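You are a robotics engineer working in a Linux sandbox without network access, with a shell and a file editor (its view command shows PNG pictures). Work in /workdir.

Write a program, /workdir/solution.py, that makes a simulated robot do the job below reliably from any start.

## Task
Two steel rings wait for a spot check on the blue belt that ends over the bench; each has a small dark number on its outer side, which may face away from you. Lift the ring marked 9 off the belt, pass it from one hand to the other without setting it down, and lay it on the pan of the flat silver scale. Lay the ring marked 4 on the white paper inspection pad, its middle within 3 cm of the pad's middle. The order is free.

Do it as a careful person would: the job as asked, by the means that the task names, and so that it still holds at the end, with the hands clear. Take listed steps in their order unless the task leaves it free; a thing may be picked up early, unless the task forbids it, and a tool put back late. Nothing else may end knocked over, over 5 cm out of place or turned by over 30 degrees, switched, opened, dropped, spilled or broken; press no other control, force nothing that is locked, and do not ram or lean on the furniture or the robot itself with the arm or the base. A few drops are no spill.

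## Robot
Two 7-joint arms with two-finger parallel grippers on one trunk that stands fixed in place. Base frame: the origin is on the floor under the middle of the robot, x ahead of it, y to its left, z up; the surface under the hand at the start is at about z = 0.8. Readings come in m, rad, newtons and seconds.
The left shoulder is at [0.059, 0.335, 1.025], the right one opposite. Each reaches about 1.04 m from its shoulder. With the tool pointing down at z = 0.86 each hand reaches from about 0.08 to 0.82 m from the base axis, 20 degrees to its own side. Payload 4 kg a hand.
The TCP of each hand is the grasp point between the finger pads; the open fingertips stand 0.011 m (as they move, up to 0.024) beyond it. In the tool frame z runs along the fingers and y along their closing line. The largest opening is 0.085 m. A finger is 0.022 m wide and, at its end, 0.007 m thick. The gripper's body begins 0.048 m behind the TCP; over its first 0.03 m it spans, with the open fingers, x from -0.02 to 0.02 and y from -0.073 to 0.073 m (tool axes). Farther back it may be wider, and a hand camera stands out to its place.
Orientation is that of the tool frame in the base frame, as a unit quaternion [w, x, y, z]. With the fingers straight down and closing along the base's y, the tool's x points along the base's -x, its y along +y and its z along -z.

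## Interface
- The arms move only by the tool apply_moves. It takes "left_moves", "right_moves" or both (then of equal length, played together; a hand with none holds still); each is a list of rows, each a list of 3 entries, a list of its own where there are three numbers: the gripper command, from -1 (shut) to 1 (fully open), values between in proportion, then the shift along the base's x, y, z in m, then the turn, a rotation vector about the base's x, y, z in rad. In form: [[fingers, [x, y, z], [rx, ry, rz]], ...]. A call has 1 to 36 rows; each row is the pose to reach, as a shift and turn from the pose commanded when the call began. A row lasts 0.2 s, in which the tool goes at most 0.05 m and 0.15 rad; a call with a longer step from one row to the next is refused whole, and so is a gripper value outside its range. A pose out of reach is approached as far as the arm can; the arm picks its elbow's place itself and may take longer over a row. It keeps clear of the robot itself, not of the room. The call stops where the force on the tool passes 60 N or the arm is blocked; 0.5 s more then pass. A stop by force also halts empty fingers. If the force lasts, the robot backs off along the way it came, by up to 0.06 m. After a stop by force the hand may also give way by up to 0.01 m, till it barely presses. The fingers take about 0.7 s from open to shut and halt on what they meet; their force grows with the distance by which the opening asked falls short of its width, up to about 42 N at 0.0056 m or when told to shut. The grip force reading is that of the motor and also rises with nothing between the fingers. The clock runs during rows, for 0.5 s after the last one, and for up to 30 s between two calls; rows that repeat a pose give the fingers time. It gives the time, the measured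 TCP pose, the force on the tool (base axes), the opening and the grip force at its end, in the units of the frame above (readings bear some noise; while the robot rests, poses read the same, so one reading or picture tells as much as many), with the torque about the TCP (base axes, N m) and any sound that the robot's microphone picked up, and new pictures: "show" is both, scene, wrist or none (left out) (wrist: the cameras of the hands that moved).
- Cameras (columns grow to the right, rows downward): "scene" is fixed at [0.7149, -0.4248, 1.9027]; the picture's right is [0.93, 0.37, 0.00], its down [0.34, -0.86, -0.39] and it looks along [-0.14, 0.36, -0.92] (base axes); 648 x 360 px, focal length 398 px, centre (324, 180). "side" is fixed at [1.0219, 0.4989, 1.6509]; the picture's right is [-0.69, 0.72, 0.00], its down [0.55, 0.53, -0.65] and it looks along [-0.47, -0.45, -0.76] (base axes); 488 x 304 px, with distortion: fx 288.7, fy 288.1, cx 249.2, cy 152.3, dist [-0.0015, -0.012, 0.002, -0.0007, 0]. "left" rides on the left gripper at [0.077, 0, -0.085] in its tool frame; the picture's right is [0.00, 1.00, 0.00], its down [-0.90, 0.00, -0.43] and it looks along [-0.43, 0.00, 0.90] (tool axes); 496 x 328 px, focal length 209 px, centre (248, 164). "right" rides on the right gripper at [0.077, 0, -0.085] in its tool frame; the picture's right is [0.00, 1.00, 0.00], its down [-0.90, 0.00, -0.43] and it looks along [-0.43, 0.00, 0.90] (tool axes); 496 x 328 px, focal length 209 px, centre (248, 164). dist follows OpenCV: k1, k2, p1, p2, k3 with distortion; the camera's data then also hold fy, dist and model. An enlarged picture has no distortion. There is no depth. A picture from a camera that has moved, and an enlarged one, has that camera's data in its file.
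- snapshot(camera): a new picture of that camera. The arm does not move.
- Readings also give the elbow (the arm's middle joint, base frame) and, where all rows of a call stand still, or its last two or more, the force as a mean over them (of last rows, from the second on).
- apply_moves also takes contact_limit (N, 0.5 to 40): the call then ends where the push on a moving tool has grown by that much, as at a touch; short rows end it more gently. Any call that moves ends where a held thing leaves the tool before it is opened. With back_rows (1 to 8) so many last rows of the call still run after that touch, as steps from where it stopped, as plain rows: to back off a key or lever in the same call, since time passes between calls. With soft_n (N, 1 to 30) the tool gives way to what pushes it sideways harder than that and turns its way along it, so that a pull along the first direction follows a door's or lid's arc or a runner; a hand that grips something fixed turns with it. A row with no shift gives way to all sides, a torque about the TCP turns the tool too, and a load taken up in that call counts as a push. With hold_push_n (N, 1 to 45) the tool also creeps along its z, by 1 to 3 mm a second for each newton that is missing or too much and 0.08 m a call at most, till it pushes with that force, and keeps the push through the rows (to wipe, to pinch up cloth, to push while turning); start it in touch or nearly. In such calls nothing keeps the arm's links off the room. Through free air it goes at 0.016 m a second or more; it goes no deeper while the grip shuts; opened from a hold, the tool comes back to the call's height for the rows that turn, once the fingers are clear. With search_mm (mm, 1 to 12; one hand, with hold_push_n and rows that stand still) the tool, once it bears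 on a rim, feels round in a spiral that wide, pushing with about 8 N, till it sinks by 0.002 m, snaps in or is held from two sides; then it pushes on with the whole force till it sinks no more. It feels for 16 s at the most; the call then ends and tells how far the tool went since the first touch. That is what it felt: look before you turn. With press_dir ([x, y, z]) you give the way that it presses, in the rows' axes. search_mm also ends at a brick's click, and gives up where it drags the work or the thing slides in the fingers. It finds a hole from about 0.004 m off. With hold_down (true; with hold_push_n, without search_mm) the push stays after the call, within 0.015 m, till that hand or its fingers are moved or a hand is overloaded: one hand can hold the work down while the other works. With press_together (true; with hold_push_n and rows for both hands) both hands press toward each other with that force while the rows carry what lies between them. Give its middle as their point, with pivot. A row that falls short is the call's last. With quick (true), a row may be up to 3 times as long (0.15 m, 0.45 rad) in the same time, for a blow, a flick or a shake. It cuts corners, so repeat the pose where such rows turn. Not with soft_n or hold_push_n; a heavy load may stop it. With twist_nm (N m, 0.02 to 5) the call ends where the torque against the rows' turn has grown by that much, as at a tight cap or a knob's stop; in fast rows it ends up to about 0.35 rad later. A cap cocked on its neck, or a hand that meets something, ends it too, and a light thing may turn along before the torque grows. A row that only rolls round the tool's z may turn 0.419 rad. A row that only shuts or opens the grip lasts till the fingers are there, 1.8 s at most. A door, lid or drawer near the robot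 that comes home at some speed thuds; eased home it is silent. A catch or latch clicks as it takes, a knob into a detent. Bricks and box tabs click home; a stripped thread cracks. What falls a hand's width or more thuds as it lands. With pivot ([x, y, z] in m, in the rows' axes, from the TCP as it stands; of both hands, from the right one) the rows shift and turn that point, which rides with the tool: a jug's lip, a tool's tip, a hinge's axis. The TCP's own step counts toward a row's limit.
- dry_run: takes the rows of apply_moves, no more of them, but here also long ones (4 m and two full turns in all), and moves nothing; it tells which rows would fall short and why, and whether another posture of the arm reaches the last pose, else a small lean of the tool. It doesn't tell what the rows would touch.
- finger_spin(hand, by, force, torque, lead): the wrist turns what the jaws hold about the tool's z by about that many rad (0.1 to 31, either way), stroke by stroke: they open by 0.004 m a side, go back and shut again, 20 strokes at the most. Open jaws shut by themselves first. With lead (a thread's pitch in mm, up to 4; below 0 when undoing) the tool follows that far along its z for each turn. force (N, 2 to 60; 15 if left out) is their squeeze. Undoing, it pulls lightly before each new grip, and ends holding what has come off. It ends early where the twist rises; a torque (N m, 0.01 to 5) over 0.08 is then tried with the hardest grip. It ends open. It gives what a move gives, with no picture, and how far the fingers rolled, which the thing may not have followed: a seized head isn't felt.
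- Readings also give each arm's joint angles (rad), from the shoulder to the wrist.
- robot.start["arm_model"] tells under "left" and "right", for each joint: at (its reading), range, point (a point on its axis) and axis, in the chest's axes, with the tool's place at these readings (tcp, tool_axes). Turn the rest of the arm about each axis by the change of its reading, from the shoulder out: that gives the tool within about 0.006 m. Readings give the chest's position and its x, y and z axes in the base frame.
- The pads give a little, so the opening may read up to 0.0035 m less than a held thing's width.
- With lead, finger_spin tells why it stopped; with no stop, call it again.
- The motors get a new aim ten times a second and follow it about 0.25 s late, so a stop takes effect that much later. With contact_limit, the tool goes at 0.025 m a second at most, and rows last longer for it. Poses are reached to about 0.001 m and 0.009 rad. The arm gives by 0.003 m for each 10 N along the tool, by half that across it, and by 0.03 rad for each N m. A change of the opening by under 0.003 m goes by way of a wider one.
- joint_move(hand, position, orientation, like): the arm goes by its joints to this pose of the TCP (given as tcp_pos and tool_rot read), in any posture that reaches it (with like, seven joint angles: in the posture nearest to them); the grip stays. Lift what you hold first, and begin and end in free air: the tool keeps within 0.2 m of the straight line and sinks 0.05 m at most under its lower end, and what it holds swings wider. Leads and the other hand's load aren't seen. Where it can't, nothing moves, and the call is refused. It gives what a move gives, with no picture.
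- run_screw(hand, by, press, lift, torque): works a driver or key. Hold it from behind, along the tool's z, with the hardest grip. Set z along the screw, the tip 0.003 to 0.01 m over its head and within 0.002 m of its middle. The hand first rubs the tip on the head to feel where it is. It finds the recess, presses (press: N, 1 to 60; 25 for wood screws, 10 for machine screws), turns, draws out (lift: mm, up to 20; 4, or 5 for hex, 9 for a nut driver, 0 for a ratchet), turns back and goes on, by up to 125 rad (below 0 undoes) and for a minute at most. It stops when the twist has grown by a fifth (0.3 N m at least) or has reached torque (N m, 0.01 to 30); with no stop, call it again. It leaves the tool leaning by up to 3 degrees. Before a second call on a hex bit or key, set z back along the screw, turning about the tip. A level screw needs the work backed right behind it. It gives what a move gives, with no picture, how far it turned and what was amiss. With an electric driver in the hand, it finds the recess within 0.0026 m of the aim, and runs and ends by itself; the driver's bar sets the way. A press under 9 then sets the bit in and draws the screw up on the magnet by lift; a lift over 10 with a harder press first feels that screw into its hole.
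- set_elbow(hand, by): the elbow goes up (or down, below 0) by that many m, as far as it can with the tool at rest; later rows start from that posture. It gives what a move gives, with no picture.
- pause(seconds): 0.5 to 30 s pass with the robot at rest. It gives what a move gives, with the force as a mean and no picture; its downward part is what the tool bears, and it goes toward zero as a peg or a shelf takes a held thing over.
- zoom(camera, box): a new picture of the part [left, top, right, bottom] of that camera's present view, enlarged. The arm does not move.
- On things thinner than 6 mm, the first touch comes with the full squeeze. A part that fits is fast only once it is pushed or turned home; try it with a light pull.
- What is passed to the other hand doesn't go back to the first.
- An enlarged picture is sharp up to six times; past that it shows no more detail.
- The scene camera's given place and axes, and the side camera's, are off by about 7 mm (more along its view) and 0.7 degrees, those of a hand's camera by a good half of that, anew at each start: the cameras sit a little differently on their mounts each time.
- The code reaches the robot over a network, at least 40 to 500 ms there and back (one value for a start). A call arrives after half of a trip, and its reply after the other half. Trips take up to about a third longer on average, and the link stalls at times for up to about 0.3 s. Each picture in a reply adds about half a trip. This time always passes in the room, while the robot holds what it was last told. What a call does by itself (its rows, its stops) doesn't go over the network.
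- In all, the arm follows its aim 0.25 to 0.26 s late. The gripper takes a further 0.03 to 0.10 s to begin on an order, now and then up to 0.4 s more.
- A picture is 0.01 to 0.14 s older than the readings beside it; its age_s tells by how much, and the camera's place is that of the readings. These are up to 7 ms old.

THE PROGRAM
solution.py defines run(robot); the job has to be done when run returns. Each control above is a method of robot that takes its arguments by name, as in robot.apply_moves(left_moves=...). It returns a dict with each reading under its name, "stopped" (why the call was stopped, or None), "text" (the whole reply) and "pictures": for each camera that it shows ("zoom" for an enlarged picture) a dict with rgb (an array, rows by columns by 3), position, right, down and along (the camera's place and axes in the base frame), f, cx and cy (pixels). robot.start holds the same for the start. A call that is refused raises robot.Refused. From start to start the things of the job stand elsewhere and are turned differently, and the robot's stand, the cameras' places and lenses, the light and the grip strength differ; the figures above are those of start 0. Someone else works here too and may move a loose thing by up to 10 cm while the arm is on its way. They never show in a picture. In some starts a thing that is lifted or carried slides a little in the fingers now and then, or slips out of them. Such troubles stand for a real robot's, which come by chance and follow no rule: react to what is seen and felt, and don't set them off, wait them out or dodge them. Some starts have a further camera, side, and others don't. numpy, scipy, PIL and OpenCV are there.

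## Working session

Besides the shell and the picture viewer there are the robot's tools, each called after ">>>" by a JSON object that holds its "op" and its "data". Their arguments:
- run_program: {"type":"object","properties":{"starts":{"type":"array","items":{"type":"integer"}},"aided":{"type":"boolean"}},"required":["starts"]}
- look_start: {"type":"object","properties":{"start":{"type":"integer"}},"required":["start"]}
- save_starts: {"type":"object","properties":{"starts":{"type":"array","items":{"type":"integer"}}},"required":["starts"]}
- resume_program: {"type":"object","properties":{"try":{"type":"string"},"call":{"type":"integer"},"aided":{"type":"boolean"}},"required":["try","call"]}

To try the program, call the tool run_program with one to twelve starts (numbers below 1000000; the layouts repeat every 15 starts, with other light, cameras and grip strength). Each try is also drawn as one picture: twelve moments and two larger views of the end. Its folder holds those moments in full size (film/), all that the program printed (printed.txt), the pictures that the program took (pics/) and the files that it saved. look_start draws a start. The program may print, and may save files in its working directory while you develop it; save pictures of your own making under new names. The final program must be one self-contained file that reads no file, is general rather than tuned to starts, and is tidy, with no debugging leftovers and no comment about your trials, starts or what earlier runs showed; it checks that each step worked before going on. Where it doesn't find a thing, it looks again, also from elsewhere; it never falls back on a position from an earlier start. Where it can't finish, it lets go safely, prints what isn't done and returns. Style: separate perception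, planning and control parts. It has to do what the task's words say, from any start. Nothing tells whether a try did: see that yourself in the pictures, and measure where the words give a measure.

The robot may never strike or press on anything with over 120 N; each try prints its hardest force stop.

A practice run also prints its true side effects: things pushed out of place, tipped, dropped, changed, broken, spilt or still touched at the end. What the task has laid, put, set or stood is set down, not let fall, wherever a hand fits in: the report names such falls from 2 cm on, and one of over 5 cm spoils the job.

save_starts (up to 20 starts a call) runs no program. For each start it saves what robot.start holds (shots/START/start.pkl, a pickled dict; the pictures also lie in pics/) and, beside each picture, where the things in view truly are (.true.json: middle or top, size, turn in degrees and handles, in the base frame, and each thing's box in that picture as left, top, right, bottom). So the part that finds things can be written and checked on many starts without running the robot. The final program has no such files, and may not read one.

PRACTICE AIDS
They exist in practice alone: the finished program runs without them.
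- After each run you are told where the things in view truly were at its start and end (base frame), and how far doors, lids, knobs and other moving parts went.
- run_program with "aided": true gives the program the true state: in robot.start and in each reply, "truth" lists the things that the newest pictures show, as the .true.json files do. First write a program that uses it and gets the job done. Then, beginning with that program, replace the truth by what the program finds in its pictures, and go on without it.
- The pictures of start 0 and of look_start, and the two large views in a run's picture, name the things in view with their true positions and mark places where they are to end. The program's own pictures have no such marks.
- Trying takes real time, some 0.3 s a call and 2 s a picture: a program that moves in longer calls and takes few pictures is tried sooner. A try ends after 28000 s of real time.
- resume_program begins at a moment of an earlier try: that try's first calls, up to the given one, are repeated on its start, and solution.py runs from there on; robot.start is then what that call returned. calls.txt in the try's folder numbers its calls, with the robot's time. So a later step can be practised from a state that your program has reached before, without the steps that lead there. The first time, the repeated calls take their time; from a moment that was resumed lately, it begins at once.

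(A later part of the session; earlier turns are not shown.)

```bash
cd /workdir && sed -n 1080,1564p solution.py
```

```text
        if sag > 0.04:
            self._call(self.robot.set_elbow, self.aim, hand=self.side, by=float(sag))
            self.check_hold()

    def swing_to(self, pose, joints):
        """Rise well over everything, then go by the joints into a posture at a high pose."""
        if self.aim.p[2] < self.SWING_Z:
            turned = (Pose(self.aim.p, yawed(angle) @ self.aim.R) for angle in headings_near(0, 90, 30))
            routes = (self._route([high]) for start in turned for high in self._high_over(start))
            self.glide(next(filter(None, routes), [self.aim.raised(self.SWING_Z - self.aim.p[2])]))
        orientation = np.roll(Rotation.from_matrix(pose.R).as_quat(), 1)
        self._confirm(self._call(self.robot.joint_move, pose, hand=self.side, position=pose.p.tolist(),
                                 orientation=orientation.tolist(), like=joints.tolist()))

    def park(self):
        if np.linalg.norm(self.aim.p - self.rest.p) > 0.01 or not np.allclose(self.aim.R, self.rest.R, atol=0.05):
            self.travel(self.rest)

    # Fingers

    def open_to(self, opening):
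        self.asked_opening = opening
        if self._play([self.aim] * 3):
            self._play([self.aim] * 3)

    def take(self, ring):
        """Close on the ring; if the width is not that of the ring or of its wall, open again."""
        opening = self.asked_opening
        least, most = (0.076, 0.083) if opening == FULL_OPENING else (0.007, 0.021)
        self.open_to(0.0)
        if not least < self.read("width") < most:
            self.open_to(opening)
            raise Failure(f"the {self.side} fingers did not close on the ring")
        self.ring, self.grip, self.held_width = ring, grip_between(ring.pose, self.pose), float(self.read("width"))
        ring.held = True

    def release(self):
        self.ring = None
        self.open_to(opening_for(self.grip))

    def leave_ring(self):
        """Let go of a ring that has been set down, and rise from it."""
        self.ring.held = False
        self.release()
        self.glide([self.aim.raised(0.05)], stride=0.015)

    def check_hold(self):
        """Keep track of the held ring, and give up the step if it has left the fingers."""
        if self.ring is None:
            return
        self.ring.pose = self.held_pose()
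        if self.read("width") < self.held_width - 0.005:
            self.ring.held, self.ring.lost, self.ring = False, True, None
            raise Slip(f"it slipped out of the {self.side} hand")

    def look_at_load(self):
        """Measure how the held ring lies in the fingers now."""
        self.check_hold()
        guess = self.pose.times(self.grip.inverse())
        view = self.eye.look_at(guess.p, 0.062)
        seen = view and fit_held_ring(view, guess)
        if seen:
            self.ring.pose, self.grip = seen, grip_between(seen, self.pose)


class Job:
    """The steps of the spot check, each with its own check."""
    TOLERANCE = 0.023
    MOST_SLIPS = 20
    VEERS = (0, 0, 0, 20, -20, 50, -50, 90, 0, 130)

    def __init__(self, robot):
        readings, self.cell = dict(robot.start), Cell()
        self.left = Hand(robot, "left", readings, self.cell, Pose(np.array([0.64, 0.3, 1.24]), tool_axes(0, 36)), -80)
        self.right = Hand(robot, "right", readings, self.cell,
                          Pose(np.array([0.42, -0.37, 1.14]), tool_axes(70, 28)), 70)
        self.fixed_eyes = [Eye(robot, name) for name in ("scene", "side") if name in robot.start["pictures"]]
        self.veer = 0
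        self.done = set()

    def other(self, hand):
        return self.right if hand is self.left else self.left

    def hand_for(self, ring):
        return self.right if ring.passed else self.left

    def headings(self, hand, place, step=10):
        """The hand's headings at a place, the likeliest first; they veer off after repeated failures."""
        if self.cell.on_belt(place):
            return headings_near(self.veer / 5, 40, step)
        return headings_near(hand.bench_heading + self.veer, 180, step)

    # Looking

    def prepare(self):
        """Bring both arms into their working posture and find where the cameras sit on the hands."""
        for hand in (self.right, self.left):
            hand.swing_to(hand.rest, hand.rest_joints)
            hand.eye.calibrate(hand.eye.look_at(hand.pose.p, 0.05))

    def locate_belt(self):
        """Look at the belt from above until its end is in plain view."""
        hand, belt = self.left, next(filter(None, (find_belt(eye.first) for eye in self.fixed_eyes)), None)
        for back, side in ((0.0, 0.0), (0.02, 0.2), (0.04, -0.2), (0.06, 0.0)):
            spot = belt.outward([0.09 - back, 0, 0]) if belt else hand.rest.p + [-back, side, 0]
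            hand.travel(Pose(np.r_[spot[:2], hand.rest.p[2]], hand.rest.R))
            view = hand.eye.look()
            seen = find_belt(view)
            if seen and view.without(hand.pose.outward(hand.body())).shows(seen.outward([-0.005, 0, 0])):
                return seen
            belt = seen or belt
        if belt is None:
            raise Failure("the belt was not found")
        return belt

    def survey_belt(self):
        """Find the belt and its two rings, the nearer one first."""
        belt = self.cell.belt = self.locate_belt()
        rings = []
        for ahead in (0.02, 0.15, -0.06, -0.14):
            self.left.travel(self.left.aim.shifted(ahead * belt.R[:, 0] - abs(ahead) / 2 * UP))
            seen = self.rings_in_view(self.left.eye, belt.outward([0.3, 0, 0]), (0.3, 0.06), rings, 2)
            rings += [pose for pose in seen if self.cell.on_belt(pose.p)]
            if len(rings) >= 2:
                self.cell.rings = [Ring(pose) for pose in sorted(rings, key=lambda pose: pose.p[0])[:2]]
                return
        raise Failure("two rings were not found on the belt")

    def rings_in_view(self, eye, near, reach, known, wanted):
        """Poses of up to so many rings within reach of a place, other than the known ones."""
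        view, places, found = eye.look(), [], []
        for level in (BENCH_Z + PAD.height / 2, BENCH_Z + SCALE.height, BELT_Z):
            plane = level_frame([*near[:2], level + RING_HEIGHT])
            places += [(score, place) for place, score in circle_places(view, plane, reach, 5)
                       if abs(self.cell.support(place[None])[0] - level) < 0.014 + 0.01 * (level < BELT_Z)]
        for _, place in sorted(places, key=lambda item: -item[0])[:6]:
            if len(found) < wanted and all(level_distance(place, pose.p) > 0.05 for pose in known + found):
                close = eye.look_at(place, 0.06)
                pose = close and fit_ring(close, level_frame(place).raised(-RING_HEIGHT / 2), 0.015)
                if pose and all(level_distance(pose.p, other.p) > 0.03 for other in known + found):
                    found.append(pose)
        return found

    def read_numbers(self):
        """Look at the rings from one side after the other until their numbers are clear."""
        near, far = self.cell.rings

        def evidence(eye):
            total = 0.0
            for ring, sign in ((near, 1), (far, -1)):
                view = eye.look_at(ring.pose.p, 0.065)
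                pose = view and fit_ring(view, ring.pose, 0.035)
                total += sign * digit_evidence(read_digit(view, pose)) if pose else 0.0
            return total

        near_is_nine = sum(evidence(eye) for eye in [self.left.eye] + self.fixed_eyes)
        for ring, azimuth in itertools.product((near, far), (80, 0, 135, -50, 40, 180, -100, -140)):
            if abs(near_is_nine) >= 1:
                break
            tool = self.left.choose(side_views(self.cell, self.left.eye.in_tool_frame(), ring.pose.p, azimuth))
            if tool:
                with suppress(Failure):
                    self.left.travel(tool)
                    near_is_nine += evidence(self.left.eye)
        if abs(near_is_nine) < 0.3:
            raise Failure("the numbers could not be read")
        near.number, far.number = (9, 4) if near_is_nine > 0 else (4, 9)

    def spot_slab(self, slab, view, near=None):
        """Look for the slab near a pose, or all over the bench; tells whether it was found."""
        anywhere = level_frame([self.cell.belt.p[0] - 0.08, -0.05, BENCH_Z])
        top = find_slab(view, slab, near or anywhere, 0.13 if near else (0.22, 0.5))
        if top:
            self.cell.tops[slab] = top
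        return top is not None

    def search_slab(self, slab):
        """Look for the slab all over the bench, with the fixed cameras and then with a free hand."""
        if any(self.spot_slab(slab, eye.look()) for eye in self.fixed_eyes):
            return
        for hand, y in ((self.right, -0.37), (self.right, -0.2), (self.left, 0.3), (self.left, 0.15)):
            if hand.ring is not None:
                continue
            if self.other(hand).ring is None:
                self.other(hand).park()
            hand.travel(Pose(np.array([0.42, y, 1.14]), tool_axes(hand.bench_heading, 30)))
            found = self.spot_slab(slab, hand.eye.look_past_hand())
            hand.park()
            if found:
                return
        raise Failure(f"the {slab.name} was not found")

    def see_slab_again(self, hand, slab):
        """Measure the slab from where the hand is, or search it if it has gone."""
        if not self.spot_slab(slab, hand.eye.look_past_hand(), self.cell.tops[slab]):
            self.search_slab(slab)

    def look_down_on(self, hand, place, height):
        """Bring the empty hand's camera about that high over a place; tells whether it got there."""
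        camera = hand.eye.in_tool_frame()
        tool = hand.choose(overhead_views(self.cell, camera, place, height, self.headings(hand, place, 20)))
        if tool:
            hand.travel(tool)
        return tool is not None

    def search_ring(self, hand, ring):
        """Find a ring that is not where it was last seen."""
        others = [other.pose for other in self.cell.rings if other is not ring]
        last, belt = np.r_[ring.pose.p[:2], self.cell.support(ring.pose.p[None]) + RING_HEIGHT], self.cell.belt
        spots = [(last, 0.25)] + [(belt.outward(spot), 0.36) for spot in (
            (-0.1, -0.2, -0.06), (0.25, 0, 0.02), (-0.1, 0.1, -0.06), (-0.1, -0.5, -0.06))]
        for spot, height in spots:
            eyes = [hand.eye] if self.look_down_on(hand, spot, height) else []
            for eye in eyes + self.fixed_eyes:
                for pose in self.rings_in_view(eye, spot, 0.22, others, 1):
                    ring.pose, ring.lost = pose, False
                    return
        raise Failure(f"ring {ring.number} was not found")

    def see_again(self, hand, ring):
        """Measure a lying ring from where the hand is, or search it if it has gone; gives how far off it was."""
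        before, view = ring.pose.p, hand.eye.look_at(ring.pose.p, 0.065)
        seen = view and fit_ring(view, ring.pose, 0.02)
        if seen and all(other is ring or level_distance(seen.p, other.pose.p) > 0.03 for other in self.cell.rings):
            ring.pose = seen
            return np.linalg.norm(seen.p - before)
        self.search_ring(hand, ring)
        return np.inf

    # Handling

    def next_step(self, hand, ring, grip):
        """Tool poses that follow on taking a lying ring in this grip; none if the grip does not serve."""
        if ring.to_pass:
            options = passing_options(self.cell, grip, headings_near(hand.bench_heading, 20), self.right.model)
        else:
            options = (option for seat in self.cell.seats(ring.slab)
                       for option in laying_options(self.cell, seat, grip, self.headings(hand, seat.p), but=ring))
        poses = hand.choose(((poses, poses) for _, poses in options), now=False) or []
        if poses and self.cell.on_belt(ring.pose.p):
            return next(belt_exits(self.cell, ring.pose.p, grip, tool_heading(poses[0])))[0] + poses
        return poses

    def choose_grip(self, hand, ring):
        """Heading, grip and onward poses for taking a lying ring; if it can be, so that the next step follows on."""
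        makeshifts = []
        for room, grip in itertools.product((0.006, 0.002), grips_for(ring)):
            options = list(pick_options(self.cell, ring, grip, self.headings(hand, ring.pose.p), room))
            onward = options and self.next_step(hand, ring, grip)
            heading = hand.choose((heading, poses + onward) for heading, poses in options if onward)
            if heading is not None:
                return heading, grip, onward
            makeshifts.append((not onward, grip, options))
        for _, grip, options in sorted(makeshifts, key=lambda makeshift: makeshift[0]):
            heading = hand.choose(options)
            if heading is not None:
                return heading, grip, []
        raise Failure("there is no room to take it")

    def pick(self, hand, ring):
        """Look at the lying ring from just over it until it stays put, then take and lift it."""
        self.other(hand).park()
        hand.open_to(FULL_OPENING)
        if ring.lost:
            self.search_ring(hand, ring)
        for _ in range(6):
            heading, grip, onward = self.choose_grip(hand, ring)
            look, *descent = approach(ring.pose, heading, grip)
            hand.travel(look, onward=descent + onward)
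            if self.see_again(hand, ring) < 0.005:
                break
        else:
            raise Failure("it did not stay in view")
        if opening_for(grip) != FULL_OPENING:
            hand.open_to(opening_for(grip))
        hand.settle(approach(ring.pose, heading, grip)[1])
        if hand.feel(-HOVER * ring.pose.R[:, 2]):
            raise Failure("the fingers met something on their way round it")
        hand.take(ring)
        drawn = hand.aim.raised(0.004).shifted(-hand.model.overreach(hand.aim.p) * bearing(heading))
        hand.glide([drawn, drawn.raised(0.026).backed(0.008)], stride=0.01)

    def leave_belt(self, hand, heading):
        """Bring a ring that is held over the belt to the bench, turning toward the heading."""
        if self.cell.on_belt(hand.ring.pose.p + 0.05 * self.cell.belt.R[:, 0]):
            poses = hand.choose(belt_exits(self.cell, hand.ring.pose.p, hand.grip, heading))
            if poses:
                hand.travel(*poses)
                hand.look_at_load()

    def carry(self, hand, place, heading):
        self.leave_belt(hand, heading)
        stations = [*map(level_frame, self.cell.way_round(hand.ring.pose.p, place.p)), place]
        goals = [tool_for(station, heading, hand.grip) for station in stations]
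        hand.travel(*(goals if hand.can_go(goals) else goals[-1:]))

    def hold_out(self, giver, taker):
        """Hold the ring level between the arms; gives heading and grip for the taking hand, or None."""
        self.leave_belt(giver, giver.bench_heading)
        headings = headings_near(giver.bench_heading + self.veer / 5, 20)
        choice = giver.choose(passing_options(self.cell, giver.grip, headings, taker.model))
        if choice is None:
            return None
        self.carry(giver, *choice)
        giver.look_at_load()
        if lean_of(giver.ring.pose) > 4:
            self.carry(giver, *choice)
        taking = taking_grip(giver.grip)
        return taking and (choice[1] + taking[0], taking[1])

    def hand_over(self, ring):
        """Pass the held ring from the left hand to the right one in the air."""
        giver, taker = self.left, self.right
        taking = self.hold_out(giver, taker)
        if taking is None:
            self.put_aside(giver)
            raise Failure("the other hand had no room to take it over")
        taker.open_to(WALL_OPENING)
        taker.travel(tool_for(ring.pose, *taking).backed(0.1))
        for distance in (0.06, HOVER):
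            giver.look_at_load()
            taker.glide([tool_for(ring.pose, *taking).backed(distance)], stride=0.02)
        giver.look_at_load()
        taker.settle(tool_for(ring.pose, *taking).backed(HOVER))
        if taker.feel(HOVER * taker.aim.R[:, 2]):
            raise Failure("the taking hand met something")
        giver.check_hold()
        taker.take(ring)
        giver.release()
        taker.check_hold()
        ring.passed = True
        giver.glide([giver.aim.backed(0.055)], stride=0.012)
        giver.glide([giver.aim.backed(0.06).raised(0.04)])
        taker.look_at_load()

    def choose_seat(self, hand, seats):
        """The first of the seats at which the held ring can be laid, and the heading for it; or None."""
        for seat in seats:
            heading = hand.choose(laying_options(self.cell, seat, hand.grip, self.headings(hand, seat.p)))
            if heading is not None:
                return seat, heading
        return None

    def set_down(self, hand, seat, heading):
        """From just over the seat, lower the held ring until it is borne, let go, and rise."""
        hand.look_at_load()
        hand.glide([tool_for(seat.raised(0.025), heading, hand.grip)], stride=0.015)
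        touched, early = hand.feel(-0.035 * UP, force=4.0), hand.ring.pose.p[2] > seat.p[2] + 0.012
        cramped = self.cell.clearance(hand.pose.outward(hand_points(opening_for(hand.grip))), 0.015) < 0.005
        if not touched or (early and cramped):
            hand.glide([hand.aim.raised(0.03)], stride=0.015)
            raise Failure("the ring did not come down on its place")
        hand.leave_ring()

    def put_aside(self, hand):
        """Set the held ring down on the bare bench."""
        choice = self.choose_seat(hand, self.cell.free_seats())
        if choice is None:
            raise Failure(f"there is no free place for ring {hand.ring.number}")
        seat, heading = choice
        self.carry(hand, seat.raised(HOVER), heading)
        self.set_down(hand, seat, heading)

    def plan_laying(self, hand, slab):
        """Seat and heading for laying the held ring on the slab.

        With none, the ring is put aside for a new grip, and the slab is measured from close by.
        """
        choice = self.choose_seat(hand, self.cell.seats(slab))
        if choice is None:
            self.put_aside(hand)
            hand.open_to(FULL_OPENING)
            self.look_down_on(hand, self.cell.seat(slab).p, 0.27)
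            self.see_slab_again(hand, slab)
            raise Failure(f"the hand had no room at the {slab.name} with this grip")
        return choice

    def lay(self, hand, slab):
        """See where the slab is now, and lay the held ring on it."""
        self.other(hand).park()
        for _ in range(3):
            seat, heading = self.plan_laying(hand, slab)
            self.leave_belt(hand, heading)
            outlook = hand.choose(outlooks(self.cell, hand.eye.in_tool_frame(), hand.grip, slab, heading))
            self.carry(hand, outlook or seat.raised(0.12), heading)
            self.see_slab_again(hand, slab)
            hand.look_at_load()
            seat, heading = self.plan_laying(hand, slab)
            self.carry(hand, seat.raised(HOVER), heading)
            if not slab_has_left(hand.eye.look_past_hand(), slab, self.cell.tops[slab]):
                break
        self.set_down(hand, seat, heading)

    def inspect(self, ring):
        """See that the ring lies flat in its place."""
        hand, slab = self.hand_for(ring), ring.slab
        self.other(hand).park()
        hand.open_to(FULL_OPENING)
        self.look_down_on(hand, ring.pose.p, 0.27)
        self.see_slab_again(hand, slab)
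        self.see_again(hand, ring)
        offset = level_distance(ring.pose.p, self.cell.seat(slab).p)
        if offset > self.TOLERANCE or lean_of(ring.pose) > 5:
            raise Failure(f"it lies {100 * offset:.1f} cm off its place and leans by {lean_of(ring.pose):.0f} degrees")

    def back_off(self):
        """After a failed step, draw empty hands back from whatever they are at."""
        for hand in (self.right, self.left):
            with suppress(Failure):
                hand.check_hold()
        for hand in (self.right, self.left):
            if hand.ring is None and hand.aim.p[2] < Cell.HIGHEST:
                with suppress(Failure):
                    hand.open_to(hand.asked_opening or FULL_OPENING)
                    narrow = hand.asked_opening < FULL_OPENING
                    hand.glide([hand.aim.backed(0.07) if narrow else hand.aim.raised(0.04).backed(0.01)], stride=0.015)

    def deliver(self, ring):
        """Bring a ring to its place, taking up the work again from wherever a step has failed."""
        self.done.discard(ring.number)
        setbacks = slips = 0
        while setbacks < len(self.VEERS) and slips < self.MOST_SLIPS:
            self.veer = self.VEERS[setbacks]
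            try:
                if not ring.held:
                    self.pick(self.hand_for(ring), ring)
                if ring.to_pass:
                    self.hand_over(ring)
                self.lay(self.hand_for(ring), ring.slab)
                self.inspect(ring)
                self.done.add(ring.number)
                break
            except Failure as trouble:
                print(f"Ring {ring.number}: {trouble}.")
                if isinstance(trouble, Slip):
                    slips += 1
                else:
                    setbacks += 1
                self.back_off()
        self.let_go()

    def let_go(self):
        """Set down whatever is still held: on a free place, or else on what is straight below."""
        for hand in (self.right, self.left):
            for veer in (0, 50, -50):
                if hand.ring is not None:
                    self.veer = veer
                    with suppress(Failure):
                        self.put_aside(hand)
            if hand.ring is not None:
                with suppress(Failure):
                    hand.feel((BENCH_Z - hand.ring.pose.p[2]) * UP)
                    hand.leave_ring()
        self.veer = 0

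    def work(self):
        """Deliver both rings, the nearer one first, and see at the end that this one still lies in its place."""
        self.prepare()
        self.survey_belt()
        for slab in (PAD, SCALE):
            self.search_slab(slab)
        self.read_numbers()
        for ring in self.cell.rings:
            self.deliver(ring)
        first = self.cell.rings[0]
        if first.number in self.done:
            try:
                self.inspect(first)
            except Failure as trouble:
                print(f"Ring {first.number}: {trouble}.")
                self.deliver(first)


def run(robot):
    job = Job(robot)
    try:
        job.work()
    except (Failure, robot.Refused) as trouble:
        print(f"Stopped: {trouble}.")
        job.let_go()
    for hand in (job.left, job.right):
        with suppress(Failure):
            hand.park()
    for number, place in ((9, "passed from hand to hand and laid on the scale"), (4, "laid on the inspection pad")):
        print(f"Ring {number} was {place}." if number in job.done else f"Not done: ring {number} was not {place}.")
```

View /workdir/runs/025_start99/film.png

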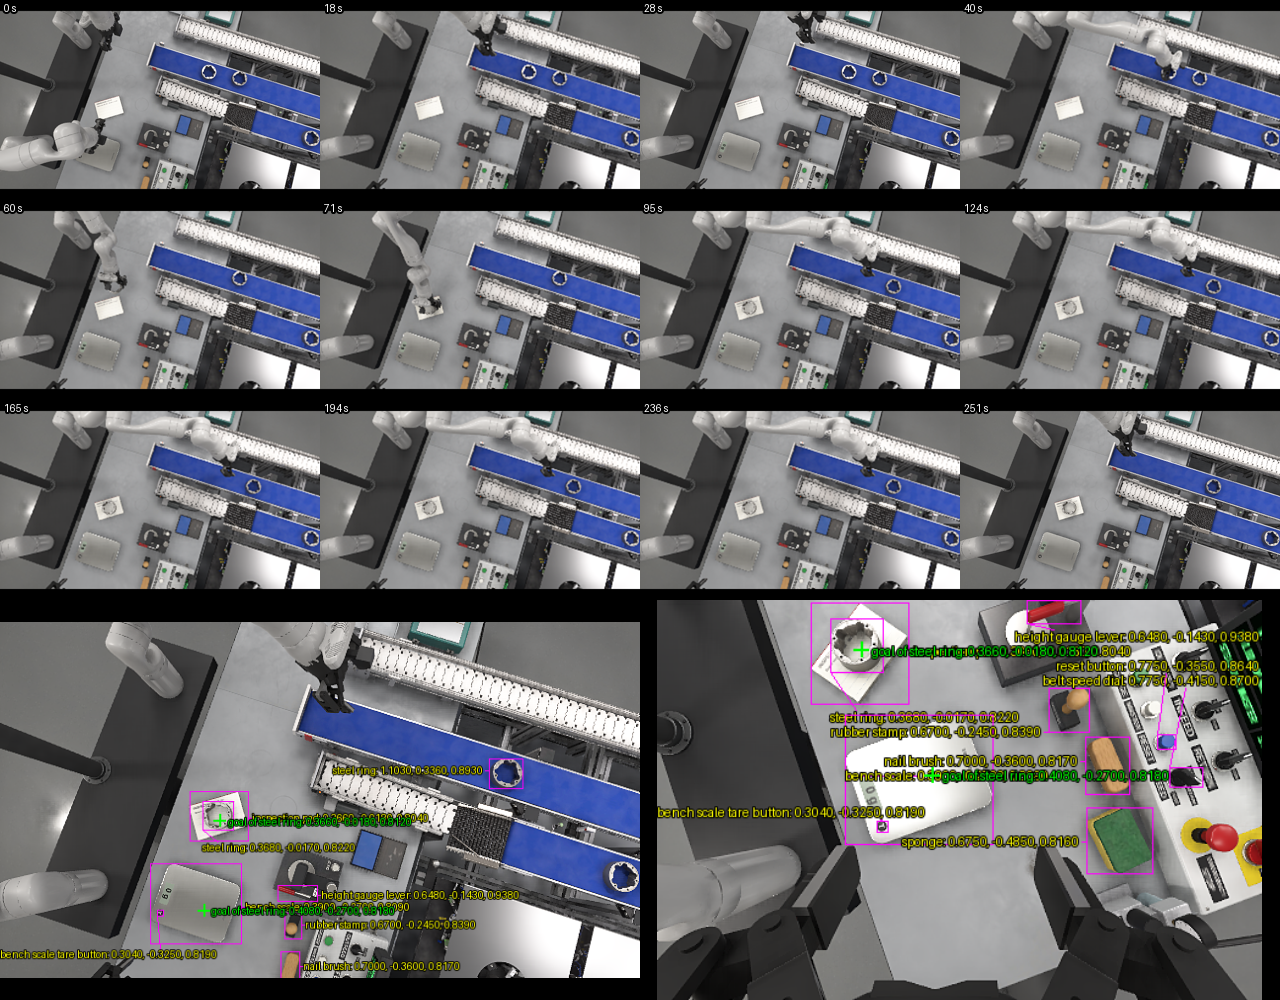

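```bash
cd /workdir && cut -c1-230 runs/025_start99/calls.txt; ls runs/025_start99/pics | grep png | tr '\n' ' '
```

```text
1 3.0 s apply_moves
2 6.7 s joint_move
3 7.1 s zoom
4 17.5 s joint_move
5 18.0 s zoom
6 20.8 s apply_moves
7 21.2 s snapshot
8 23.2 s apply_moves
9 23.7 s snapshot
10 24.5 s zoom
11 25.2 s zoom
12 26.0 s snapshot
13 27.5 s snapshot
14 29.0 s zoom
15 29.8 s zoom
16 30.7 s zoom
17 31.5 s zoom
18 32.4 s zoom
19 33.2 s zoom
20 35.1 s apply_moves
21 40.3 s apply_moves
22 40.8 s zoom
23 42.4 s apply_moves
24 44.8 s apply_moves
25 46.6 s apply_moves
26 48.9 s apply_moves
27 54.5 s apply_moves
28 55.0 s zoom
29 59.4 s apply_moves
30 59.8 s snapshot
31 60.9 s zoom
32 64.1 s apply_moves
33 64.6 s snapshot
34 65.3 s zoom
35 67.1 s apply_moves
36 69.4 s apply_moves
37 71.1 s apply_moves
38 73.1 s apply_moves
39 74.7 s apply_moves
40 77.5 s apply_moves
41 77.9 s snapshot
42 79.0 s zoom
43 80.8 s apply_moves
44 89.4 s apply_moves
45 91.7 s apply_moves
46 92.1 s zoom
47 95.2 s apply_moves
48 95.7 s snapshot
49 96.6 s zoom
50 110.3 s apply_moves
51 124.1 s apply_moves
52 137.9 s apply_moves
53 151.6 s apply_moves
54 165.4 s apply_moves
55 179.7 s apply_moves
56 193.6 s apply_moves
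57 207.8 s apply_moves
58 222.2 s apply_moves
59 236.0 s apply_moves
60 243.5 s apply_moves
61 243.9 s snapshot
62 245.0 s zoom
63 250.8 s apply_moves
000_left.png 000_right.png 000_scene.png 000_side.png 004_zoom.png 007_zoom.png 009_left.png 012_left.png 013_zoom.png 014_zoom.png 015_scene.png 016_scene.png 017_zoom.png 018_zoom.png 019_zoom.png 020_zoom.png 021_zoom.png 022_zoom.png 027_zoom.png 035_zoom.png 037_left.png 039_zoom.png 041_left.png 042_zoom.png 052_left.png 053_zoom.png 058_zoom.png 061_left.png 062_zoom.png 084_left.png 085_zoom.png # notes (dev only)
```

```bash
cd /workdir; cat dev/mont.py; python - <<'E'
from PIL import Image
ims=[Image.open(f'/workdir/runs/025_start99/pics/{n}.png').convert('RGB') for n in ('058_zoom','061_left','062_zoom')]
W=sum(i.width for i in ims);H=max(i.height for i in ims)
o=Image.new('RGB',(W,H));x=0
for i in ims:o.paste(i,(x,0));x+=i.width
o.thumbnail((1400,600));o.save('/tmp/m99.png')
E
```

```text
import sys,cv2,numpy as np,os
def mont(files,out,cols=2,w=None,label=True):
    ims=[cv2.imread(f) if isinstance(f,str) else f for f in files]
    if w: ims=[cv2.resize(i,(w,int(i.shape[0]*w/i.shape[1])),interpolation=cv2.INTER_AREA) for i in ims]
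    W=max(i.shape[1] for i in ims);H=max(i.shape[0] for i in ims)
    rows=(len(ims)+cols-1)//cols
    M=np.zeros((rows*H,cols*W,3),np.uint8)
    for k,i in enumerate(ims):
        if i.ndim==2: i=cv2.cvtColor(i,cv2.COLOR_GRAY2BGR)
        i=i.copy()
        if label and isinstance(files[k],str): cv2.putText(i,os.path.basename(files[k])[:-4],(3,12),0,0.45,(0,0,255),1)
        M[k//cols*H:k//cols*H+i.shape[0],k%cols*W:k%cols*W+i.shape[1]]=i
    cv2.imwrite(out,M)
if __name__=='__main__':
    mont(sys.argv[3:],'/tmp/m.png',int(sys.argv[1]),int(sys.argv[2]) or None)
```

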